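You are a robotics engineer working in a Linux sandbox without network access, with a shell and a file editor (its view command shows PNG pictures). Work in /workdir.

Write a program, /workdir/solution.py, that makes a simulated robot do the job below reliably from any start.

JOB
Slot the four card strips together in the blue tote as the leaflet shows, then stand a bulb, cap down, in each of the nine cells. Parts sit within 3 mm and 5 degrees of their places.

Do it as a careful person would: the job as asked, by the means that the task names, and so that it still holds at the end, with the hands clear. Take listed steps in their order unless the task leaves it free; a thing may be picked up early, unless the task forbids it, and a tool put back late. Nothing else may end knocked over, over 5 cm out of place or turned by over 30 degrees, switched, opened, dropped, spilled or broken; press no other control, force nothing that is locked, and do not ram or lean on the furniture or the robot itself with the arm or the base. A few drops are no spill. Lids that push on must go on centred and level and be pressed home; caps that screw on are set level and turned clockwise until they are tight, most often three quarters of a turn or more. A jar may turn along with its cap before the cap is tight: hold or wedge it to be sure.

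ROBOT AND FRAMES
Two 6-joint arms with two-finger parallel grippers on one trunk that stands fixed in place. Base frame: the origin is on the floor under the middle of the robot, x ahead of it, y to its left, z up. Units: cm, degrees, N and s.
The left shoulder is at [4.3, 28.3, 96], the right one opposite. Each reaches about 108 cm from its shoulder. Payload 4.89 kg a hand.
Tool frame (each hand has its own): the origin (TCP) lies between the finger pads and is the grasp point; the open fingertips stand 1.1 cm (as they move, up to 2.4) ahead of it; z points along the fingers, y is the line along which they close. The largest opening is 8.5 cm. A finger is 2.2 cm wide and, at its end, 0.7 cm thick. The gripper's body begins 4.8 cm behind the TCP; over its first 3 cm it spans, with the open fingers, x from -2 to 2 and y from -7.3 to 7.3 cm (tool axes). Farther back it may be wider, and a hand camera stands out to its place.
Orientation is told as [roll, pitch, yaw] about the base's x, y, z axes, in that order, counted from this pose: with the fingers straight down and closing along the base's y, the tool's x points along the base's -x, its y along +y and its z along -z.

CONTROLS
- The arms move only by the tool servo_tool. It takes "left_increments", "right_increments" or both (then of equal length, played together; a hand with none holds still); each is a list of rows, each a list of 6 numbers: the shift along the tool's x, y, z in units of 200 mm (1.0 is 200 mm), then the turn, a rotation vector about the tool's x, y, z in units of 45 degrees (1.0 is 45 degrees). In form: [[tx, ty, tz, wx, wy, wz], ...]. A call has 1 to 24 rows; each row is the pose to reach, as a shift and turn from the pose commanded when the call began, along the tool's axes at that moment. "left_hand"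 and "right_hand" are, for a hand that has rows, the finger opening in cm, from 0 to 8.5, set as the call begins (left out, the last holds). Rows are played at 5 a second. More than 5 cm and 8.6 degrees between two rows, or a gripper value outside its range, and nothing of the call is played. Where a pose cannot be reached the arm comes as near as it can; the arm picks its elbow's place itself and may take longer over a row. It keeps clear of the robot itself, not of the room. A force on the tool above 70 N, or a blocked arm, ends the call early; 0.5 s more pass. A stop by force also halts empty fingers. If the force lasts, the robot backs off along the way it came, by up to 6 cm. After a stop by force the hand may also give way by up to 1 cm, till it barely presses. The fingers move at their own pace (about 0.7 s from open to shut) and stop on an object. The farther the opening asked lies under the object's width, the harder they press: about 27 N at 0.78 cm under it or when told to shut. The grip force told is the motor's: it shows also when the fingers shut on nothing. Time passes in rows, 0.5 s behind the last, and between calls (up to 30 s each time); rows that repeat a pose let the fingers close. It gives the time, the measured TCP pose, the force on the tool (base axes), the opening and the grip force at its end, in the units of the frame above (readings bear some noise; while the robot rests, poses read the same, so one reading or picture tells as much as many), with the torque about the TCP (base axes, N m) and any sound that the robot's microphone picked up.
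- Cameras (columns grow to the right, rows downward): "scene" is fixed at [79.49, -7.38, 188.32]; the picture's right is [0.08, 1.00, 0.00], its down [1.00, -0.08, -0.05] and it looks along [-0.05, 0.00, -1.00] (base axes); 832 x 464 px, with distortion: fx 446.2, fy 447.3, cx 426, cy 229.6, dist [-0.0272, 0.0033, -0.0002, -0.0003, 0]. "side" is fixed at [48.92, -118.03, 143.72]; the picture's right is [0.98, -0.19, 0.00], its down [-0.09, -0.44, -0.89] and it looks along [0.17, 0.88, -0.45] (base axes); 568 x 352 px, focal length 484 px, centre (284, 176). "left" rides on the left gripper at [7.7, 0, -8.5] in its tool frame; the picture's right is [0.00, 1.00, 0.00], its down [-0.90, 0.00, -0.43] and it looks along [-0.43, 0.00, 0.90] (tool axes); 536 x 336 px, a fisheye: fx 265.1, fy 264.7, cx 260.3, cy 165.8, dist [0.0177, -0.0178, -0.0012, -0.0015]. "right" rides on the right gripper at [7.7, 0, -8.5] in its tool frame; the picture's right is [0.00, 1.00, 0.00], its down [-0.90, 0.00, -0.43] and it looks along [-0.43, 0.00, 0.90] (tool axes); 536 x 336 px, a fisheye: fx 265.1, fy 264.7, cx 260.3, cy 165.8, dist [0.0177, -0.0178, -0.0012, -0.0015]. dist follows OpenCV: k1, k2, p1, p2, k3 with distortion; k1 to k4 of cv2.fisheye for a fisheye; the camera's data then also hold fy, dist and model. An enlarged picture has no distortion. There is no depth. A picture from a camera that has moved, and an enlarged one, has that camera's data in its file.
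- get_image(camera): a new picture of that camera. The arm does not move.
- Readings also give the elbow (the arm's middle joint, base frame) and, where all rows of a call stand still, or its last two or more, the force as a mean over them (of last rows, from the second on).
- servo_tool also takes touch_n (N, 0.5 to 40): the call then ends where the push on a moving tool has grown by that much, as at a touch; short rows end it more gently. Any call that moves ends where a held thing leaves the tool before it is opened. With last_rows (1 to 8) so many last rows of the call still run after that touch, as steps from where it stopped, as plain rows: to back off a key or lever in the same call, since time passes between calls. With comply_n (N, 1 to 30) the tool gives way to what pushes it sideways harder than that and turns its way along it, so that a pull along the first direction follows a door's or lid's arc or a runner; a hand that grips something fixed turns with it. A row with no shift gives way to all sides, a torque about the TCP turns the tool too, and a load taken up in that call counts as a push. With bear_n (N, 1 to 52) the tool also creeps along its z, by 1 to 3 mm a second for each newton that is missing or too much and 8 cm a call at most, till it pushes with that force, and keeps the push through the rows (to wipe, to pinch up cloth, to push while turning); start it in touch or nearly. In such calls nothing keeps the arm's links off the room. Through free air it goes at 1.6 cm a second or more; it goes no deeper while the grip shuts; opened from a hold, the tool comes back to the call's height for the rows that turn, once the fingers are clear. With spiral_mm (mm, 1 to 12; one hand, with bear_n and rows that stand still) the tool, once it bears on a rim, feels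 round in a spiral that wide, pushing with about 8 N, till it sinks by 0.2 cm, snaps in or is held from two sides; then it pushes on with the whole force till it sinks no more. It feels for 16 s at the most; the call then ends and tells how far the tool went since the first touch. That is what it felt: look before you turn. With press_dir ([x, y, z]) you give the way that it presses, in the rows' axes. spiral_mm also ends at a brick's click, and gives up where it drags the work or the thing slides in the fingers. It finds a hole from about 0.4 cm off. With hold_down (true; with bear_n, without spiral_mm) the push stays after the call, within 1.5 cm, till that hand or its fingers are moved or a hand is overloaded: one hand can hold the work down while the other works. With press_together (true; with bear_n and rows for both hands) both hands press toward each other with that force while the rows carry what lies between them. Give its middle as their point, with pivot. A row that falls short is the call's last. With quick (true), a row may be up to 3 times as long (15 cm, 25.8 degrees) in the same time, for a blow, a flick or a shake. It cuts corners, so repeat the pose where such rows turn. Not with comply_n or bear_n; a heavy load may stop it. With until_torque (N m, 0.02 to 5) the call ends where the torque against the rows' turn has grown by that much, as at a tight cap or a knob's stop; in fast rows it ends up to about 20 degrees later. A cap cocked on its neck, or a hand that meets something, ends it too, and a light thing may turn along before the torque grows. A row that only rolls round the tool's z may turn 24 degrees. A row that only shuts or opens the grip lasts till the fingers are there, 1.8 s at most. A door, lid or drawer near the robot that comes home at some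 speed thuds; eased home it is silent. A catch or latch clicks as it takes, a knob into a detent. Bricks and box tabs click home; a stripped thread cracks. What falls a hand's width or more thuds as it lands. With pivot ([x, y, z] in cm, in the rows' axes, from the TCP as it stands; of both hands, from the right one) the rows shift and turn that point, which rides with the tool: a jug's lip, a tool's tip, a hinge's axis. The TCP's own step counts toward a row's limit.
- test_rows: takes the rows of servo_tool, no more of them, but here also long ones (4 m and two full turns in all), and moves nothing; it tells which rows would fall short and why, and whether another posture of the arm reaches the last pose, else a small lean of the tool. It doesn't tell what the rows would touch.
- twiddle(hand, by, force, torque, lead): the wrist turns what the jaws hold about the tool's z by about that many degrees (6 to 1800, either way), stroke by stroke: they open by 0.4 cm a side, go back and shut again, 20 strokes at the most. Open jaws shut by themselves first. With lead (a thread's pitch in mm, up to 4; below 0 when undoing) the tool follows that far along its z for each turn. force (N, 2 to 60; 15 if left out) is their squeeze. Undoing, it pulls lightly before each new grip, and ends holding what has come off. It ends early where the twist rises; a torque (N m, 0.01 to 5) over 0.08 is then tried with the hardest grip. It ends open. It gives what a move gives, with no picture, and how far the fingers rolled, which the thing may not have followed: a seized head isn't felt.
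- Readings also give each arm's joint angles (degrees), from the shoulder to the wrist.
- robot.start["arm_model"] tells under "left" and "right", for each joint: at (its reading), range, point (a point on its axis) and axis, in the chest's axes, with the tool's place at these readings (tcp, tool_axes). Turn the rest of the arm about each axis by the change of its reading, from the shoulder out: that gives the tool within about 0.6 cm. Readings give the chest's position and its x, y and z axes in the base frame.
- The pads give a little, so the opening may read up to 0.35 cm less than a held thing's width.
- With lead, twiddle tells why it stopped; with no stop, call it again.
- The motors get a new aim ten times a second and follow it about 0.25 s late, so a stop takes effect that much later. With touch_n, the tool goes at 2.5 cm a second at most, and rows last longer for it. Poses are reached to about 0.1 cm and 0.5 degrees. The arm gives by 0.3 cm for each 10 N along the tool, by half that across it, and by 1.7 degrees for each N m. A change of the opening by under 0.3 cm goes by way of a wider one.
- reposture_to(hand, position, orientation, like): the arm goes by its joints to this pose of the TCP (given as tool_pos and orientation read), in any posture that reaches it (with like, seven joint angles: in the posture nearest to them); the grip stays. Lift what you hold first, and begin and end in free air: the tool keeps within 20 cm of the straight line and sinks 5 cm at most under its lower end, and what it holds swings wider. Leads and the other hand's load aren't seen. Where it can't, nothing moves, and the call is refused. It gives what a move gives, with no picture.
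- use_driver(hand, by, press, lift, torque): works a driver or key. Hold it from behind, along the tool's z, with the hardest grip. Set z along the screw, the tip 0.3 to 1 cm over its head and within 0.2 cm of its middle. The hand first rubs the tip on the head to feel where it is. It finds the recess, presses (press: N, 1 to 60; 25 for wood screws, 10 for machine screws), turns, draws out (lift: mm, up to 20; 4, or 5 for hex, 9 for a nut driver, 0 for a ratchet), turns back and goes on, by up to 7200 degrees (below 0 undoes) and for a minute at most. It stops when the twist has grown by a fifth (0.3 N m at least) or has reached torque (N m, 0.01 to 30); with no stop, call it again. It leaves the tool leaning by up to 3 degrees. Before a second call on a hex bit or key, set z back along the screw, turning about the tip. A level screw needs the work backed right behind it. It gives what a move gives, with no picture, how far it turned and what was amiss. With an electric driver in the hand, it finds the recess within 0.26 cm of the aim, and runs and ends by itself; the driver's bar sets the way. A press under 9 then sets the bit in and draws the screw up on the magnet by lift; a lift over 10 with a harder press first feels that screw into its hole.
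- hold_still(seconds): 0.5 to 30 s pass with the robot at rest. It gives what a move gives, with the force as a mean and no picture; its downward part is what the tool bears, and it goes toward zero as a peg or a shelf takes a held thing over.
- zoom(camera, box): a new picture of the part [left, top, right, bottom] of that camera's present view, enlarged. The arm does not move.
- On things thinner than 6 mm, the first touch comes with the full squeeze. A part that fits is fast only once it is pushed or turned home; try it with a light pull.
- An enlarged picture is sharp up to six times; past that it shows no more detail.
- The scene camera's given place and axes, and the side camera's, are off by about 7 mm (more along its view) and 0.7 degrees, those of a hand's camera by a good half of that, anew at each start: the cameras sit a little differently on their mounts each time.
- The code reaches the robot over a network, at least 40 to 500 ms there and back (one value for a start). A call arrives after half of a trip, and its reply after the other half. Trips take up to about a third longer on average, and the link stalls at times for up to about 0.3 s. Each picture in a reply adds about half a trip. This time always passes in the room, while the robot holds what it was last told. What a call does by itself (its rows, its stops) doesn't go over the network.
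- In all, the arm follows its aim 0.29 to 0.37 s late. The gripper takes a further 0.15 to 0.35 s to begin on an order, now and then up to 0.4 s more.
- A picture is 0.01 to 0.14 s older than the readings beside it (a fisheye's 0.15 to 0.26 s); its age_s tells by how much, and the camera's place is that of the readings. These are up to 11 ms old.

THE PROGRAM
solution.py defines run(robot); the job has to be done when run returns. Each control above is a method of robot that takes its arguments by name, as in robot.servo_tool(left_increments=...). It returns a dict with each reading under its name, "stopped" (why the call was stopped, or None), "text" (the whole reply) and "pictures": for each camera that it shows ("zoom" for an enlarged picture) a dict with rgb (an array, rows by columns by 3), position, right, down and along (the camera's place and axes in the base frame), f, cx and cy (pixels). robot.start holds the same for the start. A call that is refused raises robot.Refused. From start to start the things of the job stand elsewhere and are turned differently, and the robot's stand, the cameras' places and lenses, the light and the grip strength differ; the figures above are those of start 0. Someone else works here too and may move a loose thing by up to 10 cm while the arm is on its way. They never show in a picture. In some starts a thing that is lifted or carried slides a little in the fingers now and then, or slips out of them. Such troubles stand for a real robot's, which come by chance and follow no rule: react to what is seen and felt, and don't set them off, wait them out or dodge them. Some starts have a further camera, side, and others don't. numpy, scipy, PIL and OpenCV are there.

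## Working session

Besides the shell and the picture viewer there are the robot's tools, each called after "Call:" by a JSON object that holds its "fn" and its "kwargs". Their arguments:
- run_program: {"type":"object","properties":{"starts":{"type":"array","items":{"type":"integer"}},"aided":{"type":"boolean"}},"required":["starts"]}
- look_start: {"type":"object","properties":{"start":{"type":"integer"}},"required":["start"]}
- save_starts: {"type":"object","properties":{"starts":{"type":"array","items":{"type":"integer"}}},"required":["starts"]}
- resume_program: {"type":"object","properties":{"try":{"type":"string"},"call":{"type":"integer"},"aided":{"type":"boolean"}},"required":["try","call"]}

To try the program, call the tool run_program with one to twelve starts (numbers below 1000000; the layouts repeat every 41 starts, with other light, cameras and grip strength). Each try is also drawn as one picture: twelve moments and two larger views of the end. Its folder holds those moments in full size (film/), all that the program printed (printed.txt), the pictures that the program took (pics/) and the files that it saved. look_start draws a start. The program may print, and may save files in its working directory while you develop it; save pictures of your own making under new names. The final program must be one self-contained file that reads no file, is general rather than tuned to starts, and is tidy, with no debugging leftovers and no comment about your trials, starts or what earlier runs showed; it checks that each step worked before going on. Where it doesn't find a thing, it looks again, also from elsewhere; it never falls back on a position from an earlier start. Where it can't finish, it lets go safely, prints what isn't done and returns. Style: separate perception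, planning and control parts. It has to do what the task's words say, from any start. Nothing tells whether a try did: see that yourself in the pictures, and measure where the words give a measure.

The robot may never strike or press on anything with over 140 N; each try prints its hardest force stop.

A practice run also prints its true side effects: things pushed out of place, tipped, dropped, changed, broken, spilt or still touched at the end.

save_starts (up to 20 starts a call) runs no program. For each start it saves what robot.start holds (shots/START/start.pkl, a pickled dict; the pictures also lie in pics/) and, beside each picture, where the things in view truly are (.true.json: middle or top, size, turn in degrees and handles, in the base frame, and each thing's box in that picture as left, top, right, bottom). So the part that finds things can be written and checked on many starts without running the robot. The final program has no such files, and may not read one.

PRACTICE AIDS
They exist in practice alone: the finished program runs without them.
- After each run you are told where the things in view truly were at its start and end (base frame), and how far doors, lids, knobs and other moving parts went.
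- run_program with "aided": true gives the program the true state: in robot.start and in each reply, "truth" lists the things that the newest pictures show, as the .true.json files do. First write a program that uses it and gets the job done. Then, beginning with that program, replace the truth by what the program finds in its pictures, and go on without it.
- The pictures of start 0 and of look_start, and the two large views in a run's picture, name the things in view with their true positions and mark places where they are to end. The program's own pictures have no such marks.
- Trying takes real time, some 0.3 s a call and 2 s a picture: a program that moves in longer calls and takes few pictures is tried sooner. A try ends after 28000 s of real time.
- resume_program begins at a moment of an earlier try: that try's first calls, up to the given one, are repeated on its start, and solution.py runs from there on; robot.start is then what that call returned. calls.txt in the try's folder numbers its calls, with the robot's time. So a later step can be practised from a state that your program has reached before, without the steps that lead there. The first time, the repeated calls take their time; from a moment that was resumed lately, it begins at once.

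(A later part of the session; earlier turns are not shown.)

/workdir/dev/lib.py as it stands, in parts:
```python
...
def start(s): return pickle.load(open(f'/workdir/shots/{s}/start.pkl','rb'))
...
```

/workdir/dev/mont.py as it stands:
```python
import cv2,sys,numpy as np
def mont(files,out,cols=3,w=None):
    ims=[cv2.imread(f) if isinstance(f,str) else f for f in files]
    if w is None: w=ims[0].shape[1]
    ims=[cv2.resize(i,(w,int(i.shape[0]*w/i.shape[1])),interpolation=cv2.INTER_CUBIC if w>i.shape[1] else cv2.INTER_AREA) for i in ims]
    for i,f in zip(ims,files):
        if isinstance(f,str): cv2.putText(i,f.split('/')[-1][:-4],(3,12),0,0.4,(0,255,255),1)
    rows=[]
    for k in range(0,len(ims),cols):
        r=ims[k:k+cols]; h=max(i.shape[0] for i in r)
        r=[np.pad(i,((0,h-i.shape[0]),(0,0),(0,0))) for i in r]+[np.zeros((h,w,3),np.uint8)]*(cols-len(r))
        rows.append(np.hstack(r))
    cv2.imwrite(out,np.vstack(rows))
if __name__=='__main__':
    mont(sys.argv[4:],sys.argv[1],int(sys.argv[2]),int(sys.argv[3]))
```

```bash
cd /workdir && cat src/a_geometry.py src/b_models.py
```

```text
"""Slot four card strips together in the blue tote, then stand a bulb in each of its nine cells.

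The file has five parts: geometry, the models of the things, perception, planning and control,
followed by the job that ties them together. Lengths are in cm, angles in degrees, and poses are
4 x 4 matrices in the robot's base frame.
"""
import copy
import itertools

import cv2
import numpy as np
from scipy import ndimage
from scipy.spatial.transform import Rotation

TABLE = 74.0
HANDS = ('left', 'right')


# ======================================================================================
# Geometry
# ======================================================================================

X, Y, Z = np.eye(3)


def unit(v):
    v = np.asarray(v, float)
    return v / np.maximum(np.linalg.norm(v, axis=-1, keepdims=True), 1e-9)


def frame(rotation, position):
    """The pose, or the stack of poses, with these rotation matrices and positions."""
    rotation, position = np.asarray(rotation, float), np.asarray(position, float)
    pose = np.zeros(np.broadcast_shapes(rotation.shape[:-2], position.shape[:-1]) + (4, 4))
    pose[..., :3, :3], pose[..., :3, 3], pose[..., 3, 3] = rotation, position, 1
    return pose


def shift(vector):
    return frame(np.eye(3), vector)


def turn(axis, degrees):
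    vector = np.asarray(degrees, float)[..., None] * axis
    rotation = Rotation.from_rotvec(vector.reshape(-1, 3), degrees=True).as_matrix()
    return frame(rotation.reshape(vector.shape + (3,)), np.zeros(3))


def twist(step):
    """The pose of six numbers: a shift and a rotation vector."""
    step = np.asarray(step, float)
    return frame(Rotation.from_rotvec(step[..., 3:], degrees=True).as_matrix(), step[..., :3])


def untwist(pose):
    rotation = Rotation.from_matrix(pose[..., :3, :3]).as_rotvec(degrees=True)
    return np.concatenate([pose[..., :3, 3], rotation], -1)


def inverse(pose):
    back = np.swapaxes(pose[..., :3, :3], -1, -2)
    return frame(back, -(back @ pose[..., :3, 3:])[..., 0])


def apply(pose, points):
    """Points (n, 3) of a pose's own frame, in the frame that the pose is told in."""
    return np.asarray(points, float) @ np.swapaxes(pose[..., :3, :3], -1, -2) + pose[..., None, :3, 3]


def place(pose):
    return pose[..., :3, 3]


def standing(x, y, yaw=0.0, z=TABLE):
    return shift([x, y, z]) @ turn(Z, yaw)


def heading(pose):
    return np.degrees(np.arctan2(pose[1, 0], pose[0, 0]))


def angle(a, b):
    return np.degrees(np.arccos(np.clip(np.sum(unit(a) * unit(b), -1), -1, 1)))


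def gap(a, b):
    """The distance between the places of two poses."""
    return np.linalg.norm(place(a) - place(b), axis=-1)


def pointing(direction, position):
    """A pose, or a stack of them, whose z axis points in this direction."""
    z = unit(direction)
    x = unit(np.cross(np.where(np.abs(z[..., 2:]) < 0.9, Z, Y), z))
    return frame(np.stack([x, np.cross(z, x), z], -1), position)


def circle(count):
    angles = np.linspace(0, 2 * np.pi, count, endpoint=False)
    return np.stack([np.cos(angles), np.sin(angles), 0 * angles], -1)


def between(a, b, steps):
    """Poses on the straight way from a to b, without a."""
    return a @ twist(np.outer(np.arange(1, steps + 1) / steps, untwist(inverse(a) @ b)))


class Solids:
    """Boxes (pose, half sizes) and balls (x, y, z, radius) that take up room and block sight."""

    def __init__(self, boxes=(), balls=()):
        self.boxes = list(boxes)
        self.balls = np.reshape(np.asarray(balls, float), (-1, 4))

    def __add__(self, other):
        return Solids(self.boxes + other.boxes, np.vstack([self.balls, other.balls]))

    def moved(self, pose):
        return Solids([(pose @ at, half) for at, half in self.boxes],
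                      np.c_[apply(pose, self.balls[:, :3]), self.balls[:, 3]])

    def distance(self, points, limit=10.0):
        """How far each point lies from the nearest solid (below zero inside), up to a limit."""
        flat = points.reshape(-1, 3)
        nearest = np.full(len(flat), limit)
        low, high = flat.min(0) - limit, flat.max(0) + limit
        for at, half in self.boxes:
            span = np.abs(at[:3, :3]) @ half
            if np.all(place(at) + span > low) and np.all(place(at) - span < high):
                out = np.abs((flat - place(at)) @ at[:3, :3]) - half
                beyond = np.maximum(out, 0)
                depth = np.minimum(np.maximum(np.maximum(out[:, 0], out[:, 1]), out[:, 2]), 0)
                nearest = np.minimum(nearest, np.sqrt(np.einsum('ij,ij->i', beyond, beyond)) + depth)
        for ball in self.balls:
            if np.all(ball[:3] + ball[3] > low) and np.all(ball[:3] - ball[3] < high):
                away = flat - ball[:3]
                nearest = np.minimum(nearest, np.sqrt(np.einsum('ij,ij->i', away, away)) - ball[3])
        return nearest.reshape(points.shape[:-1])

    def hide(self, points, eye, margin=0.1, skip=0.15):
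        """Which points an eye cannot see. What lies within `skip` of a point does not hide it."""
        length = np.linalg.norm(eye - points, axis=1)
        ray = (eye - points) / length[:, None]
        hidden = np.zeros(len(points), bool)
        for at, half in self.boxes:
            start, way = (points - place(at)) @ at[:3, :3], ray @ at[:3, :3]
            way = np.where(np.abs(way) < 1e-9, 1e-9, way)
            first, second = (-half - margin - start) / way, (half + margin - start) / way
            enter, leave = np.minimum(first, second).max(1), np.maximum(first, second).min(1)
            hidden |= (enter < leave) & (enter > skip) & (enter < length)
        if len(self.balls):
            offset = self.balls[None, :, :3] - points[:, None]
            along = np.einsum('ijk,ik->ij', offset, ray)
            aside = np.einsum('ijk,ijk->ij', offset, offset) - along ** 2
            hidden |= np.any((aside < (self.balls[:, 3] + margin) ** 2) & (along > skip)
                             & (along < length[:, None] - 3), axis=1)
        return hidden


def box(low, high):
    low, high = np.array(low, float), np.array(high, float)
    return shift((low + high) / 2), (high - low) / 2


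# ======================================================================================
# Models of the things
#
# Each has a pose, the solids that it takes up, and an outline: points on the edges that an
# eye sees, their outward normals, and the mix of red, green and blue that falls off there.
# ======================================================================================

REDNESS = np.array([1.0, 0.0, 0.0])
BLUENESS = np.array([0.0, -1.0, 1.0])
BRIGHT_BLUE = np.array([0.0, 0.0, 1.0])
NOT_GREEN = np.array([1.0, -1.0, 0.0])


def edge(start, end, outward, eye, colour, spacing=0.6):
    """The outline of one straight edge, as rows of point, normal and colour."""
    start, end = np.asarray(start, float), np.asarray(end, float)
    count = max(1, round(np.linalg.norm(end - start) / spacing))
    points = start + np.outer((np.arange(count) + 0.5) / count, end - start)
    normals = unit(np.cross(end - start, points - eye))
    normals *= np.sign(normals @ outward)[:, None]
    return np.c_[points, normals, np.tile(colour, (count, 1))]


def ring(centre, radius, sign, eye, colour):
    """The outline of a level ring's outer (+1) or inner (-1) edge, where its wall is in sight."""
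    out = circle(20)
    points = centre + radius * out
    normals = unit(np.cross(np.cross(Z, out), points - eye))
    normals *= np.sign(sign * np.sum(normals * out, 1))[:, None]
    rows = np.c_[points, normals, np.tile(colour, (len(out), 1))]
    return rows[np.sum(sign * out * unit(eye - points), 1) > 0.02]


class Thing:
    def __init__(self, pose):
        self.pose = pose

    def at(self, pose):
        """The same thing in another pose."""
        other = copy.copy(self)
        other.pose = pose
        return other

    def solids(self):
        return self.shape().moved(self.pose)


class Tray(Thing):
    """A tray with three by three sockets for bulbs. Its origin is the middle of its underside."""
    CELLS = list(itertools.product((-1, 0, 1), repeat=2))

    def socket(self, cell, height):
        return np.array([cell[0] * self.PITCH[0], cell[1] * self.PITCH[1], height])

    def seat(self, cell):
        """The pose of a bulb that stands in a cell's socket."""
        return self.pose @ shift(self.socket(cell, self.FLOOR + Bulb.FOOT))

    def sides(self):
        """For each side: its outward direction and distance, its own direction and half length."""
        return [(sign * out, self.HALF[k], along, self.HALF[1 - k])
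                for k, (out, along) in enumerate([(X, Y), (Y, X)]) for sign in (1, -1)]

    def socket_outlines(self, eye, colour):
        return [ring(self.socket(cell, self.SOCKET_TOP), radius, sign, eye, colour)
                for cell in self.CELLS for radius, sign in zip(self.SOCKET_RADII, (-1, 1))]

    def socket_boxes(self):
        corner = np.array([self.SOCKET_RADII[1], self.SOCKET_RADII[1], 0]) * 0.93
        return [box(self.socket(cell, 0) - corner, self.socket(cell, self.SOCKET_TOP) + corner)
                for cell in self.CELLS]


class Tote(Tray):
    HALF, HEIGHT, WALL, FLOOR = (12.4, 11.5), 5.6, 0.37, 0.4
    PITCH, SOCKET_TOP, SOCKET_RADII = (8.0, 7.4), 2.62, (1.385, 1.74)

    def walls(self):
        boxes = []
        for out, distance, along, half in self.sides():
            middle = out * (distance - self.WALL / 2) + Z * self.HEIGHT / 2
            boxes.append((shift(middle), np.abs(out) * self.WALL / 2 + along * half + Z * self.HEIGHT / 2))
        return boxes

    def shape(self):
        floor = box([-self.HALF[0], -self.HALF[1], 0], [*self.HALF, self.FLOOR])
        return Solids(self.walls() + [floor] + self.socket_boxes())

    def outline(self, eye, coarse):
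        rows = []
        for out, distance, along, half in self.sides():
            ends = np.outer([-1, 1], along) * (half - 0.7) + out * distance
            top = ends + Z * self.HEIGHT
            if eye @ out < distance:
                rows.append(edge(*top, out + Z, eye, BLUENESS))
                if not coarse and eye @ out < distance - 2:
                    rows.append(edge(*(top - out * self.WALL), -out, eye, BRIGHT_BLUE))
            else:
                rows.append(edge(*ends, out - Z, eye, BLUENESS, 0.6 if coarse else 2.0))
                if not coarse and eye @ out > distance + 2:
                    rows.append(edge(*top, out, eye, BRIGHT_BLUE))
        if not coarse:
            rings = np.vstack(self.socket_outlines(eye, BRIGHT_BLUE))
            rows.append(rings[~Solids(self.walls()).hide(rings[:, :3], eye)])
        return np.vstack(rows)

    def groove(self, colour, side):
        """The pose of a strip that is home in one of the two pairs of grooves for its colour."""
        height = self.FLOOR + Strip.HEIGHT / 2
        if colour == 'white':
            return self.pose @ shift([0, side * self.PITCH[1] / 2, height])
        return self.pose @ shift([side * self.PITCH[0] / 2, 0, height]) @ turn(Z, 90)


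class Carrier(Tray):
    HALF, FLOOR = (10.8, 10.8), 0.6
    PITCH, SOCKET_TOP, SOCKET_RADII = (8.0, 8.0), 2.8, (1.42, 1.97)

    def shape(self):
        return Solids([box([-self.HALF[0], -self.HALF[1], 0], [*self.HALF, self.FLOOR])] + self.socket_boxes())

    def outline(self, eye, coarse):
        rows = []
        for out, distance, along, half in self.sides():
            ends = np.outer([-1, 1], along) * (half - 0.5) + out * distance
            far = eye @ out < distance
            rows.append(edge(*(ends + Z * self.FLOOR * far), out + (Z if far else -Z), eye, NOT_GREEN,
                             0.6 if coarse else 1.5))
        return np.vstack(rows if coarse else rows + self.socket_outlines(eye, REDNESS))


class Strip(Thing):
    """A card strip, x along it and z up as it stands in the tote: a white one has its two slots
    in the top edge, a brown one in the bottom edge."""
    HEIGHT, THICK, SLOT_DEPTH, SLOT_WIDTH = 6.6, 0.3, 3.4, 0.42
    KINDS = {'white': (23.8, 4.0, 1), 'brown': (22.0, 3.7, -1)}

    def __init__(self, colour, pose):
        super().__init__(pose)
        self.colour = colour
        self.length, self.slot, self.slot_side = self.KINDS[colour]
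        self.half = np.array([self.length, self.THICK, self.HEIGHT]) / 2

    def shape(self):
        return Solids([box(-self.half, self.half)])

    def balls(self):
        xs = np.linspace(0.3 - self.half[0], self.half[0] - 0.3, 17)
        return np.array([[x, 0, z, 0.3] for x in xs for z in (-3.0, -1.5, 0, 1.5, 3.0)])

    def borders(self, coarse):
        """The straight pieces of the cut border, as start, end and outward direction."""
        x, z, up = self.half[0] - 0.2, self.half[2], self.slot_side * Z
        pieces = [(-x * X - z * up, x * X - z * up, -up)]
        pieces += [(s * self.half[0] * X - (z - 0.3) * Z, s * self.half[0] * X + (z - 0.3) * Z, s * X)
                   for s in (-1, 1)]
        stops = [-x, -self.slot - 0.6, -self.slot + 0.6, self.slot - 0.6, self.slot + 0.6, x]
        pieces += [(a * X + z * up, b * X + z * up, up) for a, b in zip(stops[::2], stops[1::2])]
        if not coarse:
            for middle, s in itertools.product((-self.slot, self.slot), (-1, 1)):
                wall = (middle + s * self.SLOT_WIDTH / 2) * X
                pieces.append((wall + (z - self.SLOT_DEPTH + 0.5) * up, wall + (z - 0.9) * up, -s * X))
        return pieces

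    def outline(self, eye, coarse):
        face = Y * np.sign(eye[1])
        near = face * self.half[1]
        edge_on = abs(eye[1]) < 0.04 * np.linalg.norm(eye)
        rows = []
        for start, end, out in self.borders(coarse):
            spacing = 0.35 if out[0] else 0.7
            in_slot = out[0] and abs(start[0]) < self.half[0]
            sight = eye - (start + end) / 2
            if in_slot and abs(sight[0]) > 0.6 * abs(sight[1]):
                continue
            if sight @ out > 0:
                rows.append(edge(start - near, end - near, out - face, eye, REDNESS, spacing))
                if edge_on or (out[2] > 0 and not coarse and sight @ out > abs(sight[1])):
                    rows.append(edge(start + near, end + near, face - out * 0.1, eye, REDNESS, spacing))
            elif not edge_on:
                rows.append(edge(start + near, end + near, out + face, eye, REDNESS, spacing))
        return np.vstack(rows)


class Bulb(Thing):
    """A bulb. Its origin is the middle of the globe, and z points away from the cap."""
    RADIUS, FOOT = 2.43, 6.37
    PROFILE = np.array([(2.27, -0.87), (1.95, -1.6), (1.62, -2.4), (1.40, -3.2), (1.30, -3.9), (1.30, -5.45),
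                        (1.27, -5.6), (1.15, -5.75), (0.9, -5.85)])

    def balls(self):
        return np.array([[0, 0, 0, self.RADIUS], [0, 0, -2.0, 1.7], [0, 0, -3.6, 1.36], [0, 0, -5.05, 1.34]])

    def shape(self):
        return Solids(balls=self.balls())

    def lean(self):
        return angle(self.pose[:3, 2], Z)

    def globe_outline(self, eye, count=48):
        distance = np.linalg.norm(eye)
        sine = self.RADIUS / distance
        toward = pointing(eye, np.zeros(3))
        normals = apply(toward, circle(count) * np.sqrt(1 - sine ** 2) + sine * Z)
        return np.c_[normals * self.RADIUS, normals, np.tile(REDNESS, (count, 1))]

    def stem_outline(self, eye):
        lengths = np.r_[0, np.cumsum(np.linalg.norm(np.diff(self.PROFILE, axis=0), axis=1))]
        along = np.r_[np.arange(0, lengths[-4], 0.25), np.arange(lengths[-4], lengths[-1], 0.035)]
        radius, height = (np.interp(along, lengths, column) for column in self.PROFILE.T)
        slope = ndimage.gaussian_filter1d(np.gradient(np.c_[radius, height], along, axis=0), 1.5, axis=0)
        out, up = unit(slope[:, ::-1] * [-1, 1]).T
        aside = max(np.hypot(eye[0], eye[1]), 1e-6)
        cosine = (out * radius + up * (height - eye[2])) / np.maximum(out * aside, 1e-6)
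        rows = []
        for sign in (1, -1):
            bearing = np.arctan2(eye[1], eye[0]) + sign * np.arccos(np.clip(cosine, -1, 1))
            way = np.c_[np.cos(bearing), np.sin(bearing)]
            rows.append(np.c_[way * radius[:, None], height, way * out[:, None], up,
                              np.tile(REDNESS, (len(way), 1))][np.abs(cosine) < 1])
        rows = np.vstack(rows)
        return rows[~Solids(balls=self.balls()[:2]).hide(rows[:, :3], eye, margin=0.08, skip=1.0)]

    def outline(self, eye, coarse):
        globe = self.globe_outline(eye)
        return np.vstack([globe[globe[:, 2] > self.PROFILE[0, 1]], self.stem_outline(eye)])


class Holder(Thing):
    """The wooden stand of the strips, x along the strips."""
    PITCH, FLOOR = 5.0, 0.8

    def shape(self):
        return Solids([box([-5, -9.5, 0], [5, 9.5, self.FLOOR]), box([-2.2, -9.5, 0], [2.2, 9.5, 2.6])])


class Leaflet(Thing):
    """The leaning leaflet. Its origin is the middle of its lower edge, and x points behind it."""
    WIDTH, HEIGHT, LEAN = 42.0, 29.7, 26.0

    def shape(self):
        sheet, half = box([0, -self.WIDTH / 2, 0], [1, self.WIDTH / 2, self.HEIGHT])
        return Solids([(turn(Y, self.LEAN) @ sheet, half),
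                       box([9, -self.WIDTH / 2, 0], [19, self.WIDTH / 2, 18])])

    def outline(self, eye, coarse):
        up, side = turn(Y, self.LEAN)[:3, 2] * self.HEIGHT, Y * self.WIDTH / 2
        return np.vstack([edge(-side, side, -X - Z, eye, REDNESS, 1.5), edge(up - side, up + side, up, eye, REDNESS, 1.5),
                          edge(side, side + up, Y, eye, REDNESS, 1.5), edge(-side, up - side, -Y, eye, REDNESS, 1.5)])
```

```bash
cd /workdir && cat src/c_views.py dev/lib.py dev/kin.py
```

```text
# ======================================================================================
# Perception: pictures, and fitting outlines to them
# ======================================================================================

class View:
    """A picture with its camera. `mount` is the camera's correction, shared by all its pictures."""

    def __init__(self, picture, mount):
        self.rgb = cv2.GaussianBlur(np.asarray(picture['rgb'], np.float32) / 255, (0, 0), 0.6)
        self.size = np.array(self.rgb.shape[1::-1])
        u, _, vt = np.linalg.svd(np.c_[picture['right'], picture['down'], picture['along']])
        self.given = frame(u @ vt, picture['position'])
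        self.mount = mount
        self.focal = np.array([picture['f'], picture.get('fy') or picture['f']])
        self.centre = np.array([picture['cx'], picture['cy']]) - 0.5
        self.distortion = picture.get('dist')
        self.fisheye = picture.get('model') == 'fisheye'
        self.blockers = Solids()

    @property
    def pose(self):
        return self.given @ twist(self.mount)

    def project(self, points):
        pose = self.pose
        x, y, z = np.moveaxis((np.asarray(points, float) - place(pose)) @ pose[:3, :3], -1, 0)
        k = self.distortion
        if self.fisheye:
            radius = np.maximum(np.hypot(x, y), 1e-9)
            theta = np.arctan2(radius, z)
            t = np.minimum(theta, 1.4) ** 2
            scale = theta * (1 + t * (k[0] + t * (k[1] + t * (k[2] + t * k[3])))) / radius
            u, v = x * scale, y * scale
        else:
            u, v = x / np.maximum(z, 1e-3), y / np.maximum(z, 1e-3)
            if k is not None:
                t = np.minimum(u * u + v * v, 4)
                scale = 1 + t * (k[0] + t * (k[1] + t * k[4]))
                u, v = (u * scale + 2 * k[2] * u * v + k[3] * (t + 2 * u * u),
                        v * scale + k[2] * (t + 2 * v * v) + 2 * k[3] * u * v)
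        return np.stack([u, v], -1) * self.focal + self.centre

    def shows(self, points):
        """Which points fall within the picture."""
        pixels = self.project(points)
        inside = np.all((pixels > 2) & (pixels < self.size - 3), axis=-1)
        if self.fisheye:
            inside &= np.linalg.norm(pixels - self.centre, axis=-1) < 1.03 * self.focal[0]
        return inside

    def colours(self, points):
        pixels = self.project(points).astype(np.float32)
        flat = pixels.reshape(-1, 2)
        rows = np.pad(flat, ((0, -len(flat) % 1024), (0, 0))).reshape(-1, 1024, 2)
        found = cv2.remap(self.rgb, rows, None, cv2.INTER_LINEAR, borderMode=cv2.BORDER_REPLICATE)
        return found.reshape(-1, 3)[:len(flat)].reshape(pixels.shape[:-1] + (3,))

    def pixel(self, points):
        """The size of a pixel at these points."""
        return np.linalg.norm(points - place(self.pose), axis=-1) / self.focal[0]


def is_blue(rgb):
    return np.clip((rgb[..., 2] - rgb[..., :2].max(-1)) / (rgb[..., 2] + 0.05) / 0.1 - 1.2, 0, 1)


def is_green(rgb):
    return np.clip((rgb[..., 1] - rgb[..., 0]) / (rgb[..., 1] + 0.03) / 0.12 - 1.2, 0, 1) * (1 - is_blue(rgb))


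def is_plain(rgb):
    """Neither the table's green nor the tote's blue."""
    return 1 - is_green(rgb) - is_blue(rgb)


def warmth(rgb):
    return (rgb[..., 0] - rgb[..., 2]) / (rgb[..., 0] + 0.03)


def visible_outline(thing, view, blockers, coarse):
    eye = place(view.pose)
    rows = thing.outline(apply(inverse(thing.pose), [eye])[0], coarse)
    points, normals = apply(thing.pose, rows[:, :3]), rows[:, 3:6] @ thing.pose[:3, :3].T
    seen = view.shows(points) & ~(view.blockers + blockers).hide(points, eye)
    return points[seen], normals[seen], rows[seen, 6:]


def find_edges(view, points, normals, colours, reach):
    """How far along each normal the colour falls off most steeply (nan where it does not)."""
    pixel = view.pixel(points)
    step = np.maximum(reach / 12, 0.3 * pixel)
    ticks = np.arange(-17, 18)
    samples = points[:, None] + (step[:, None] * ticks)[..., None] * normals[:, None]
    profile = np.einsum('ijk,ik->ij', view.colours(samples), colours)
    fall = -5 * ndimage.gaussian_filter1d(profile, 1.6, axis=1, order=1, mode='nearest')
    peaks = (fall >= np.roll(fall, 1, 1)) & (fall >= np.roll(fall, -1, 1)) & (np.abs(ticks) < 14)
    best = np.argmax(fall * peaks * np.exp(-0.5 * (ticks / 10) ** 2), axis=1).clip(1, len(ticks) - 2)
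    before, top, after = (fall[np.arange(len(best)), best + k] for k in (-1, 0, 1))
    finer = np.clip(0.5 * (before - after) / np.minimum(before - 2 * top + after, -1e-6), -1, 1)
    return np.where((top > 0.025) & (top >= before) & (top >= after), (ticks[best] + finer) * step, np.nan)


def fit(thing, views, spread, reaches, blockers=None, mounts=(), mount_spread=None):
    """Move a thing so that its outline meets the edges in the views.

    `spread` tells how far the pose may be off, along and about the thing's own axes; `reaches` tells
    how far edges are sought in each round. The camera corrections in `mounts` are refined as well.
    Returns the share of the visible outline that lies on an edge in the end."""
    blockers = blockers or Solids()
    origin, start = thing.pose, [mount.copy() for mount in mounts]
    prior = 1 / np.maximum(np.concatenate([spread] + [mount_spread] * len(mounts)), 1e-4) ** 2

    def slopes(pose, points, normals):
        lever = np.cross(points - place(pose), normals) @ pose[:3, :3]
        return np.c_[normals @ pose[:3, :3], np.radians(lever)]

    support = 0.0
    for reach in reaches:
        rows, offsets, pixels = [], [], []
        for view in views:
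            points, normals, colours = visible_outline(thing, view, blockers, reach > 0.45)
            if len(points):
                rows.append(np.hstack([slopes(thing.pose, points, normals)] + [
                    -slopes(view.pose, points, normals) * (view.mount is mount) for mount in mounts]))
                offsets.append(find_edges(view, points, normals, colours, reach))
                pixels.append(view.pixel(points))
        if not rows:
            return 0.0
        rows, offsets, pixels = np.vstack(rows), np.concatenate(offsets), np.concatenate(pixels)
        found = ~np.isnan(offsets)
        if found.sum() < 8:
            return 0.0
        rows, offsets, pixels = rows[found], offsets[found], pixels[found]
        noise = np.maximum(0.7 * pixels + 0.01, reach / 6)
        gone = np.concatenate([untwist(inverse(origin) @ thing.pose)] + [m - s for m, s in zip(mounts, start)])
        step = np.zeros(len(gone))
        for slack in (4, 3, 2, 1.5, 1, 1):
            weights = 1 / (1 + ((offsets - rows @ step) / (slack * noise)) ** 2) ** 2 / (2 * noise) ** 2
            step = np.linalg.solve(rows.T * weights @ rows + np.diag(prior), rows.T * weights @ offsets - prior * gone)
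        thing.pose = thing.pose @ twist(step[:6])
        for k, mount in enumerate(mounts):
            mount += step[6 * k + 6:6 * k + 12]
        support = np.sum(np.abs(offsets - rows @ step) < pixels + 0.04) / len(found)
    return support


"""Load the source parts into one namespace, plus helpers for looking at data."""
import glob,pickle,json,sys,time
for _f in sorted(glob.glob('/workdir/src/*.py')): exec(compile(open(_f).read(),_f,'exec'))
sys.path.insert(0,'/workdir/dev'); sys.path.insert(0,'/workdir')
from mont import mont
np.set_printoptions(precision=2,suppress=True,linewidth=170)
def start(s): return pickle.load(open(f'/workdir/shots/{s}/start.pkl','rb'))
def truth(s):
    out=[]
    for f in glob.glob(f'/workdir/shots/{s}/pics/*.true.json'):
        for t in json.load(open(f))['things']:
            if not any(o['name']==t['name'] and o['centre']==t['centre'] for o in out): out.append(t)
    return out
def draw(view,things,k=2,blockers=None,crop=True,coarse=False,pad=25):
    im=cv2.resize((view.rgb[...,::-1]*255).clip(0,255).astype(np.uint8),None,fx=k,fy=k,interpolation=cv2.INTER_CUBIC); U=[]
    for t in things:
        if not hasattr(t,'outline'): continue
        p,n,c=visible_outline(t,view,blockers or Solids(),coarse)
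        for u in (view.project(p)+.5)*k-.5: cv2.circle(im,tuple((u*8).round().astype(int)),8,(0,0,255),-1,cv2.LINE_AA,3); U.append(u)
    if crop and U:
        a=np.maximum(np.min(U,0)-pad*k,0).astype(int); b=(np.max(U,0)+pad*k).astype(int); im=im[a[1]:b[1],a[0]:b[0]].copy()
    return im
import numpy as np
SIDE={'left':1.,'right':-1.}
def ik(hand,p,R):
    """p (...,3), R (...,3,3) -> q (...,7) deg, slack cm"""
    s=SIDE[hand]; p=np.asarray(p,float); z=R[...,2]
    w=p-24.2*z-np.array([6,42*s,96.])
    rho=np.hypot(w[...,0],w[...,1])
    a=np.arctan2(w[...,1],w[...,0])+s*np.arcsin(np.clip(13.4/rho,-1,1))
    o=np.zeros_like(a)
    er=np.stack([np.cos(a),np.sin(a),o],-1); n=np.stack([-np.sin(a),np.cos(a),o],-1)
    u=np.cross(z,n); u/=np.linalg.norm(u,axis=-1,keepdims=True)
    w1=w-10*u
    r=(w1*er).sum(-1); h=w1[...,2]; L=np.hypot(r,h)
    q4=np.arccos(np.clip((L*L-42.5**2-39.2**2)/(2*42.5*39.2),-1,1))
    q2=np.arctan2(r,h)-np.arctan2(39.2*np.sin(q4),42.5+39.2*np.cos(q4))
    phi=np.arctan2(-u[...,2],(u*er).sum(-1))
    q6=np.pi/2+s*np.arcsin((z*n).sum(-1))
    x=R[...,0]
    q7=s*np.arctan2(-(np.cross(z,u)*x).sum(-1)*-1,-(u*x).sum(-1))
    return np.degrees(np.stack([-s*a,q2,o,q4,q2+q4-phi,q6,q7],-1)),81.7-L
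```

```bash
cd /workdir && cat solution.py dev/base.py dev/bot2.py dev/mont.py dev/rect.py; ls runs runs/*|head -80; cat shots/0/pics/000_scene.true.json | head -80
```

```text
import numpy as np, cv2, pickle, time
from scipy.spatial.transform import Rotation as Rot
R0=np.diag([-1.,1.,-1.])
def rpy2R(o): return Rot.from_euler('xyz',o,degrees=True).as_matrix()@R0
def R2rpy(R): return Rot.from_matrix(R@R0).as_euler('xyz',degrees=True)
def project(pic,P):
    P=np.atleast_2d(np.asarray(P,float))-pic['position']
    x,y,z=P@pic['right'],P@pic['down'],P@pic['along']
    m=pic.get('model'); d=pic.get('dist')
    if m=='fisheye':
        r=np.hypot(x,y); th=np.arctan2(r,z); t2=th*th
        s=th*(1+t2*(d[0]+t2*(d[1]+t2*(d[2]+t2*d[3]))))/np.maximum(r,1e-9)
        u,v=x*s,y*s
    else:
        u,v=x/z,y/z
        if d is not None:
            r2=u*u+v*v; k=1+r2*(d[0]+r2*(d[1]+r2*d[4]))
            u,v=u*k+2*d[2]*u*v+d[3]*(r2+2*u*u),v*k+d[2]*(r2+2*v*v)+2*d[3]*u*v
    return np.c_[pic['cx']+pic['f']*u,pic['cy']+pic.get('fy',pic['f'])*v]
class Bot:
    def __init__(s,robot): s.r=robot; s.last=robot.start; s.n=0; s.log=[]
    def call(s,name,**k):
        r=getattr(s.r,name)(**k)
        if 'left_tool_pos' in r: s.last=r
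        return r
    def pose(s,h): return np.array(s.last[h+'_tool_pos']),rpy2R(s.last[h+'_orientation'])
    def move(s,h,p,R=None,step=4.,grip=None,hold=0,**k):
        while True:
            p0,Ra=s.pose(h)
            if R is None: R=Ra
            d=Ra.T@(np.array(p)-p0); w=Rot.from_matrix(Ra.T@R).as_rotvec(degrees=True)
            n=int(max(1,np.ceil(np.linalg.norm(d)/step),np.ceil(np.linalg.norm(w)/8)))
            m=min(n,24-hold)
            rows=[list(np.r_[d*(i+1)/n/20,w*(i+1)/n/45]) for i in range(m)]
            rows+=[rows[-1]]*hold
            a={h+'_increments':[[float(x) for x in r] for r in rows]}
            if grip is not None: a[h+'_hand']=grip
            r=s.call('servo_tool',**a,**k)
            if m==n or r['stopped']: return r
    def pic(s,cam,name=None,box=None):
        r=s.call('get_image',camera=cam) if box is None else s.call('zoom',camera=cam,box=[int(b) for b in box])
        p=r['pictures'][cam if box is None else 'zoom']
        if name: pickle.dump((p,{k:v for k,v in s.last.items() if k!='pictures'},r.get('truth')),open(name+'.pkl','wb'))
        return p
import numpy as np
SIDE={'left':1.,'right':-1.}
def ik(hand,p,R):
    """p (...,3), R (...,3,3) -> q (...,7) deg, slack cm"""
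    s=SIDE[hand]; p=np.asarray(p,float); z=R[...,2]
    w=p-24.2*z-np.array([6,42*s,96.])
    rho=np.hypot(w[...,0],w[...,1])
    a=np.arctan2(w[...,1],w[...,0])+s*np.arcsin(np.clip(13.4/rho,-1,1))
    o=np.zeros_like(a)
    er=np.stack([np.cos(a),np.sin(a),o],-1); n=np.stack([-np.sin(a),np.cos(a),o],-1)
    u=np.cross(z,n); u/=np.linalg.norm(u,axis=-1,keepdims=True)
    w1=w-10*u
    r=(w1*er).sum(-1); h=w1[...,2]; L=np.hypot(r,h)
    q4=np.arccos(np.clip((L*L-42.5**2-39.2**2)/(2*42.5*39.2),-1,1))
    q2=np.arctan2(r,h)-np.arctan2(39.2*np.sin(q4),42.5+39.2*np.cos(q4))
    phi=np.arctan2(-u[...,2],(u*er).sum(-1))
    q6=np.pi/2+s*np.arcsin((z*n).sum(-1))
    x=R[...,0]
    q7=s*np.arctan2(-(np.cross(z,u)*x).sum(-1)*-1,-(u*x).sum(-1))
    return np.degrees(np.stack([-s*a,q2,o,q4,q2+q4-phi,q6,q7],-1)),81.7-L
class Bot2(Bot):
    def __init__(s,robot):
        super().__init__(robot); s.cmd={h:Bot.pose(s,h) for h in('left','right')}
    def move(s,h,p,R=None,step=4.,grip=None,hold=0,**k):
        while True:
            p0,Ra=s.cmd[h]
            if R is None: R=Ra
            d=Ra.T@(np.array(p)-p0); w=Rot.from_matrix(Ra.T@R).as_rotvec(degrees=True)
            n=int(max(1,np.ceil(np.linalg.norm(d)/step),np.ceil(np.linalg.norm(w)/8)))
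            m=min(n,24-hold)
            rows=[list(np.r_[d*(i+1)/n/20,w*(i+1)/n/45]) for i in range(m)]
            rows+=[rows[-1]]*hold
            a={h+'_increments':[[float(x) for x in r] for r in rows]}
            if grip is not None: a[h+'_hand']=grip
            r=s.call('servo_tool',**a,**k)
            s.cmd[h]=(p0+Ra@d*m/n,Ra@Rot.from_rotvec(w*m/n,degrees=True).as_matrix())
            if r['stopped'] or 'out of reach' in r['text']: s.cmd[h]=s.pose(h); return r
            if m==n: return r
np.set_printoptions(precision=2,suppress=True)
def run(robot):
    b=Bot2(robot); errs=[]
    def go(h,p,R,tag='',**k):
        r=b.move(h,p,R,**k)
        p1,R1=b.pose(h)
        e=np.r_[p1-p,Rot.from_matrix(R1@R.T).as_rotvec(degrees=True)]
        if r['stopped']: print('   STOP',tag,r['t'],r['stopped'][:70],[l for l in r['text'].split('\n') if 'sound' in l or 'heard' in l])
        else: errs.append(e)
        open('log.txt','a').write(f"{tag} {r['t']} {e} {r[h+'_gripper_width']} {r[h+'_finger_force']}\n")
        return r
    def rel(h,name,r):
        p1,R1=b.pose(h)
        c=[t for t in r['truth'] if name in t['name']]
        t=min(c,key=lambda t:np.linalg.norm(t['centre']-p1))
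        return np.r_[R1.T@(t['centre']-p1),t['tilt'],(t['yaw']-R2rpy(R1)[2]+90)%180-90]
    T=robot.start['truth']
    tote=[t for t in T if 'tote' in t['name']][0]
    def trip(h,name,p,R,g0,g1,up):
        go(h,p+[0,0,up],R,'above',grip=g0); go(h,p,R,'down',step=2); r=go(h,p,R,'close',grip=g1,hold=5)
        a=rel(h,name,r); out=[]
        d=np.r_[min(tote['centre'][0],80),tote['centre'][1],p[2]+up]
        for tag,q in [('lift',p+[0,0,up]),('carry',d),('low',d-[0,0,2]),('rise',d),('back',p+[0,0,up])]:
            r=go(h,q,R,tag,step=3)
            if r['stopped']:
                r=b.call('hold_still',seconds=1.5); r=b.call('get_image',camera='scene')
                print('   LOST',name,[(t['centre'],t['tilt']) for t in r['truth'] if name in t['name'] and not any(np.allclose(t['centre'],o['centre'],atol=.8) for o in T)]); go(h,p+[0,0,up],R,grip=g0); return
            e=rel(h,name,r)-a
            if abs(e[:3]).max()>.16 or abs(e[3])>1.5: print('   slide',name,tag,r['t'],e); a=a+e
        e=rel(h,name,r)
        go(h,p+[0,0,e[2]-(3.3-.6 if 'strip' in name else 3.0)]*np.array(1)+[0,0,.05],R,'put',step=1.5,touch_n=5); p1=b.cmd[h][0]
        go(h,p1,R,'open',grip=g0,hold=4); go(h,p1+[0,0,up],R,'up')
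    n=0
    for t in [t for t in T if 'partition' in t['name']]:
        p=np.array(t['centre'])+[0,0,3.3-.6]; R=rpy2R([0,0,t['yaw']])
        trip('left','partition strip',p,R,3.,0.,11); n+=1
    b.move('left',[55,35,100],rpy2R([0,0,0]))
    for t in [t for t in T if 'pearl' in t['name'] and t['tilt']<2]:
        p=np.array(t['centre'])+[0,0,3.0]; R=rpy2R([0,0,0])
        if ik('right',p+[0,0,11],R)[1]<1 or any(0<np.linalg.norm(np.subtract(o['centre'],t['centre']))<7.5 for o in T if 'pearl' in o['name']): continue
        trip('right','pearl',p,R,7.,0.,11); n+=1
    print(n,'trips; err rms',np.sqrt(np.mean(np.square(errs),0)))
import numpy as np, cv2, pickle, time
from scipy.spatial.transform import Rotation as Rot
R0=np.diag([-1.,1.,-1.])
def rpy2R(o): return Rot.from_euler('xyz',o,degrees=True).as_matrix()@R0
def R2rpy(R): return Rot.from_matrix(R@R0).as_euler('xyz',degrees=True)
def project(pic,P):
    P=np.atleast_2d(np.asarray(P,float))-pic['position']
    x,y,z=P@pic['right'],P@pic['down'],P@pic['along']
    m=pic.get('model'); d=pic.get('dist')
    if m=='fisheye':
        r=np.hypot(x,y); th=np.arctan2(r,z); t2=th*th
        s=th*(1+t2*(d[0]+t2*(d[1]+t2*(d[2]+t2*d[3]))))/np.maximum(r,1e-9)
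        u,v=x*s,y*s
    else:
        u,v=x/z,y/z
        if d is not None:
            r2=u*u+v*v; k=1+r2*(d[0]+r2*(d[1]+r2*d[4]))
            u,v=u*k+2*d[2]*u*v+d[3]*(r2+2*u*u),v*k+d[2]*(r2+2*v*v)+2*d[3]*u*v
    return np.c_[pic['cx']+pic['f']*u,pic['cy']+pic.get('fy',pic['f'])*v]
class Bot:
    def __init__(s,robot): s.r=robot; s.last=robot.start; s.n=0; s.log=[]
    def call(s,name,**k):
        r=getattr(s.r,name)(**k)
        if 'left_tool_pos' in r: s.last=r
        return r
    def pose(s,h): return np.array(s.last[h+'_tool_pos']),rpy2R(s.last[h+'_orientation'])
    def move(s,h,p,R=None,step=4.,grip=None,hold=0,**k):
        while True:
            p0,Ra=s.pose(h)
            if R is None: R=Ra
            d=Ra.T@(np.array(p)-p0); w=Rot.from_matrix(Ra.T@R).as_rotvec(degrees=True)
            n=int(max(1,np.ceil(np.linalg.norm(d)/step),np.ceil(np.linalg.norm(w)/8)))
            m=min(n,24-hold)
            rows=[list(np.r_[d*(i+1)/n/20,w*(i+1)/n/45]) for i in range(m)]
            rows+=[rows[-1]]*hold
            a={h+'_increments':[[float(x) for x in r] for r in rows]}
            if grip is not None: a[h+'_hand']=grip
            r=s.call('servo_tool',**a,**k)
            if m==n or r['stopped']: return r
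    def pic(s,cam,name=None,box=None):
        r=s.call('get_image',camera=cam) if box is None else s.call('zoom',camera=cam,box=[int(b) for b in box])
        p=r['pictures'][cam if box is None else 'zoom']
        if name: pickle.dump((p,{k:v for k,v in s.last.items() if k!='pictures'},r.get('truth')),open(name+'.pkl','wb'))
        return p
class Bot2(Bot):
    def __init__(s,robot):
        super().__init__(robot); s.cmd={h:Bot.pose(s,h) for h in('left','right')}
    def move(s,h,p,R=None,step=4.,grip=None,hold=0,**k):
        while True:
            p0,Ra=s.cmd[h]
            if R is None: R=Ra
            d=Ra.T@(np.array(p)-p0); w=Rot.from_matrix(Ra.T@R).as_rotvec(degrees=True)
            n=int(max(1,np.ceil(np.linalg.norm(d)/step),np.ceil(np.linalg.norm(w)/8)))
            m=min(n,24-hold)
            rows=[list(np.r_[d*(i+1)/n/20,w*(i+1)/n/45]) for i in range(m)]
            rows+=[rows[-1]]*hold
            a={h+'_increments':[[float(x) for x in r] for r in rows]}
            if grip is not None: a[h+'_hand']=grip
            r=s.call('servo_tool',**a,**k)
            s.cmd[h]=(p0+Ra@d*m/n,Ra@Rot.from_rotvec(w*m/n,degrees=True).as_matrix())
            if r['stopped'] or 'out of reach' in r['text']: s.cmd[h]=s.pose(h); return r
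            if m==n: return r
import cv2,sys,numpy as np
def mont(files,out,cols=3,w=None):
    ims=[cv2.imread(f) if isinstance(f,str) else f for f in files]
    if w is None: w=ims[0].shape[1]
    ims=[cv2.resize(i,(w,int(i.shape[0]*w/i.shape[1])),interpolation=cv2.INTER_CUBIC if w>i.shape[1] else cv2.INTER_AREA) for i in ims]
    for i,f in zip(ims,files):
        if isinstance(f,str): cv2.putText(i,f.split('/')[-1][:-4],(3,12),0,0.4,(0,255,255),1)
    rows=[]
    for k in range(0,len(ims),cols):
        r=ims[k:k+cols]; h=max(i.shape[0] for i in r)
        r=[np.pad(i,((0,h-i.shape[0]),(0,0),(0,0))) for i in r]+[np.zeros((h,w,3),np.uint8)]*(cols-len(r))
        rows.append(np.hstack(r))
    cv2.imwrite(out,np.vstack(rows))
if __name__=='__main__':
    mont(sys.argv[4:],sys.argv[1],int(sys.argv[2]),int(sys.argv[3]))
import sys,pickle; sys.path.insert(0,'/workdir/dev')
from base import *
from mont import mont
def rect(pic,o,ex,ey,xr,yr,ppc=30,grid=1,gain=1.):
    xs=np.arange(xr[0],xr[1],1/ppc); ys=np.arange(yr[0],yr[1],1/ppc)
    X,Y=np.meshgrid(xs,ys)
    P=np.array(o)+X[...,None]*np.array(ex)+Y[...,None]*np.array(ey)
    uv=project(pic,P.reshape(-1,3)).reshape(*X.shape,2).astype(np.float32)
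    im=cv2.remap(pic['rgb'][...,::-1].copy(),uv[...,0],uv[...,1],cv2.INTER_CUBIC)
    im=(255*(im/255.)**(1/gain)).astype(np.uint8)
    if grid:
        ov=im.copy()
        for x in np.arange(np.ceil(xr[0]/grid)*grid,xr[1],grid):
            c=int((x-xr[0])*ppc); cv2.line(ov,(c,0),(c,im.shape[0]),(0,0,255) if x==0 else (255,255,0),1); cv2.putText(im,f'{x:g}',(c+1,10),0,.33,(0,255,255))
        for y in np.arange(np.ceil(yr[0]/grid)*grid,yr[1],grid):
            c=int((y-yr[0])*ppc); cv2.line(ov,(0,c),(im.shape[1],c),(0,0,255) if y==0 else (255,255,0),1); cv2.putText(im,f'{y:g}',(0,c-1),0,.33,(0,255,255))
        im=cv2.addWeighted(im,.7,ov,.3,0)
    return im
runs:
004_start0
005_start0
006_start0
007_start0
007_start1
007_start4
007_start5
007_start8
007_start9

runs/004_start0:
calls.txt
film
film.png
pics
printed.txt
solution.py

runs/005_start0:
bulb0.pkl
bulb0_z0.pkl
bulb1.pkl
bulb1_z0.pkl
calls.txt
carrier0.pkl
carrier0_z0.pkl
carrier0_z1.pkl
carrier0_z2.pkl
carrier1.pkl
carrier1_z0.pkl
carrier1_z1.pkl
carrier1_z2.pkl
film
film.png
grip0.pkl
grip0_z0.pkl
grip1.pkl
grip2.pkl
grip3.pkl
leaf0.pkl
leaf1.pkl
pics
printed.txt
scene.pkl
side.pkl
solution.py
tote_left_0.pkl
tote_left_0_z0.pkl
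tote_left_0_z1.pkl
tote_left_0_z2.pkl
tote_left_2.pkl
tote_left_3.pkl
tote_left_4.pkl
tote_left_4_z0.pkl
tote_left_4_z1.pkl
tote_left_4_z2.pkl
tote_left_5.pkl
tote_left_6.pkl
tote_left_8.pkl
tote_left_9.pkl
tote_left_9_z0.pkl
tote_left_9_z1.pkl
tote_left_9_z2.pkl
tote_right_0.pkl
tote_right_0_z0.pkl
tote_right_0_z1.pkl
tote_right_0_z2.pkl
tote_right_2.pkl
tote_right_3.pkl
tote_right_4.pkl
tote_right_4_z0.pkl
tote_right_4_z1.pkl
tote_right_4_z2.pkl
tote_right_5.pkl
tote_right_6.pkl
tote_right_8.pkl
tote_right_9.pkl
tote_right_9_z0.pkl
tote_right_9_z1.pkl
{"time_s": 0.0, "things": [{"name": "divider tote", "centre": [78.7, 1.2, 76.8], "size": [24.8, 23.0, 5.6], "yaw": 180.0, "tilt": 0, "foot_top_z": [74.0, 79.6], "box": [409, 192, 509, 299]}, {"name": "white partition strip", "centre": [71.4, 39.6, 78.1], "size": [23.8, 0.3, 6.6], "yaw": 28.0, "tilt": 0, "foot_top_z": [74.8, 81.4], "box": [578, 164, 641, 247]}, {"name": "brown partition strip", "centre": [73.8, 35.2, 78.1], "size": [22.0, 0.3, 6.6], "yaw": 28.0, "tilt": 0, "foot_top_z": [74.8, 81.4], "box": [564, 178, 621, 254]}, {"name": "white partition strip", "centre": [76.2, 30.8, 78.1], "size": [23.8, 0.3, 6.6], "yaw": 28.0, "tilt": 0, "foot_top_z": [74.8, 81.4], "box": [546, 185, 606, 269]}, {"name": "brown partition strip", "centre": [78.5, 26.4, 78.1], "size": [22.0, 0.3, 6.6], "yaw": 28.0, "tilt": 0, "foot_top_z": [74.8, 81.4], "box": [532, 199, 588, 276]}, {"name": "pearl bulb", "centre": [91.9, -15.3, 78.4], "size": [4.9, 4.9, 8.8], "yaw": -171.0, "tilt": 0, "foot_top_z": [74.0, 82.8], "box": [385, 295, 405, 316]}, {"name": "pearl bulb", "centre": [93.8, -24.3, 78.4], "size": [4.9, 4.9, 8.8], "yaw": -66.0, "tilt": 0, "foot_top_z": [74.0, 82.8], "box": [348, 305, 368, 326]}, {"name": "pearl bulb", "centre": [77.4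, -33.5, 79.0], "size": [4.9, 4.9, 8.8], "yaw": 4.0, "tilt": 0, "foot_top_z": [74.6, 83.4], "box": [305, 241, 326, 260]}, {"name": "pearl bulb", "centre": [61.0, -0.6, 78.4], "size": [4.9, 4.9, 8.8], "yaw": 65.0, "tilt": 0, "foot_top_z": [74.0, 82.8], "box": [437, 164, 457, 184]}, {"name": "pearl bulb", "centre": [61.5, -30.8, 78.4], "size": [4.9, 4.9, 8.8], "yaw": -115.0, "tilt": 0, "foot_top_z": [74.0, 82.8], "box": [314, 174, 334, 194]}, {"name": "pearl bulb", "centre": [94.8, -35.6, 78.4], "size": [4.9, 4.9, 8.8], "yaw": 14.0, "tilt": 0, "foot_top_z": [74.0, 82.8], "box": [302, 312, 323, 332]}, {"name": "pearl bulb", "centre": [69.5, -17.5, 79.0], "size": [4.9, 4.9, 8.8], "yaw": 132.0, "tilt": 0, "foot_top_z": [74.6, 83.4], "box": [370, 203, 389, 223]}, {"name": "pearl bulb", "centre": [60.6, -15.8, 78.4], "size": [4.9, 4.9, 8.8], "yaw": 110.0, "tilt": 0, "foot_top_z": [74.0, 82.8], "box": [375, 167, 395, 186]}, {"name": "pearl bulb", "centre": [80.7, -42.5, 78.4], "size": [4.9, 4.9, 8.8], "yaw": -2.0, "tilt": 0, "foot_top_z": [74.0, 82.8], "box": [270, 256, 292, 276]}, {"name": "strip holder", "centre": [75.0, 33.0, 75.3], "size": [19.0, 10.0, 2.6], "yaw": -62.0, "tilt": 0, "foot_top_z": [74.0, 76.6], "box": [537, 191, 620, 259]}, {"name": "bulb carrier", "centre": [77.5, -25.5, 75.4], "size": [21.6, 21.6, 2.8], "yaw": -90.0, "tilt": 0, "foot_top_z": [74.0, 76.8], "box": [309, 204, 398, 294]}]}
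```

View /workdir/start0/pics/000_scene.png

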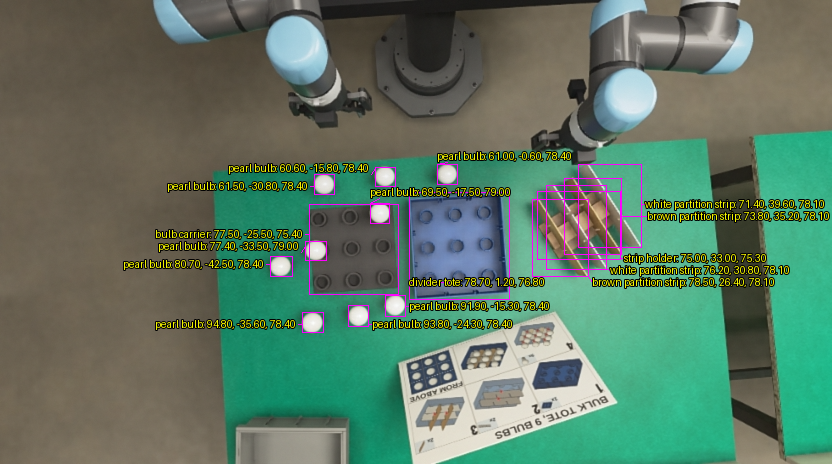

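View /workdir/start0/pics/000_side.png

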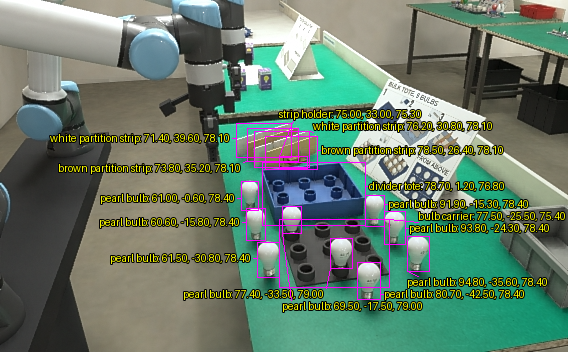

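```bash
cd /workdir && python3 -c "
exec(open('dev/lib.py').read())
ims=[]
for s in range(1,13):
    v=start(s)['pictures']['scene']; ims.append(np.ascontiguousarray(v['rgb'][...,::-1]))
mont(ims,'view/m.png',3,620)
"; sed -n 1,12p runs/006_start0/calls.txt | cut -c1-300; ls runs/006_start0
```

```text
1 1.9 s servo_tool
2 2.9 s servo_tool
3 3.8 s servo_tool
4 4.0 s get_image
5 5.8 s servo_tool
6 6.7 s servo_tool
7 8.7 s servo_tool
8 10.8 s servo_tool
9 13.4 s servo_tool
10 14.5 s servo_tool
11 15.4 s servo_tool
12 19.0 s servo_tool
bobs.pkl
bown0.pkl
bown0_z.pkl
bown1.pkl
bown1_z.pkl
bown2.pkl
bown2_z.pkl
bpre0.pkl
bpre1.pkl
bpre2.pkl
bulbs.pkl
calls.txt
film
film.png
obs0.pkl
obs0_z.pkl
obs1.pkl
obs2.pkl
obs2_z.pkl
obs3.pkl
own0.pkl
own0_z.pkl
own1.pkl
own2.pkl
own2_z.pkl
own3.pkl
pics
pre.pkl
printed.txt
solution.py
strips.pkl
```

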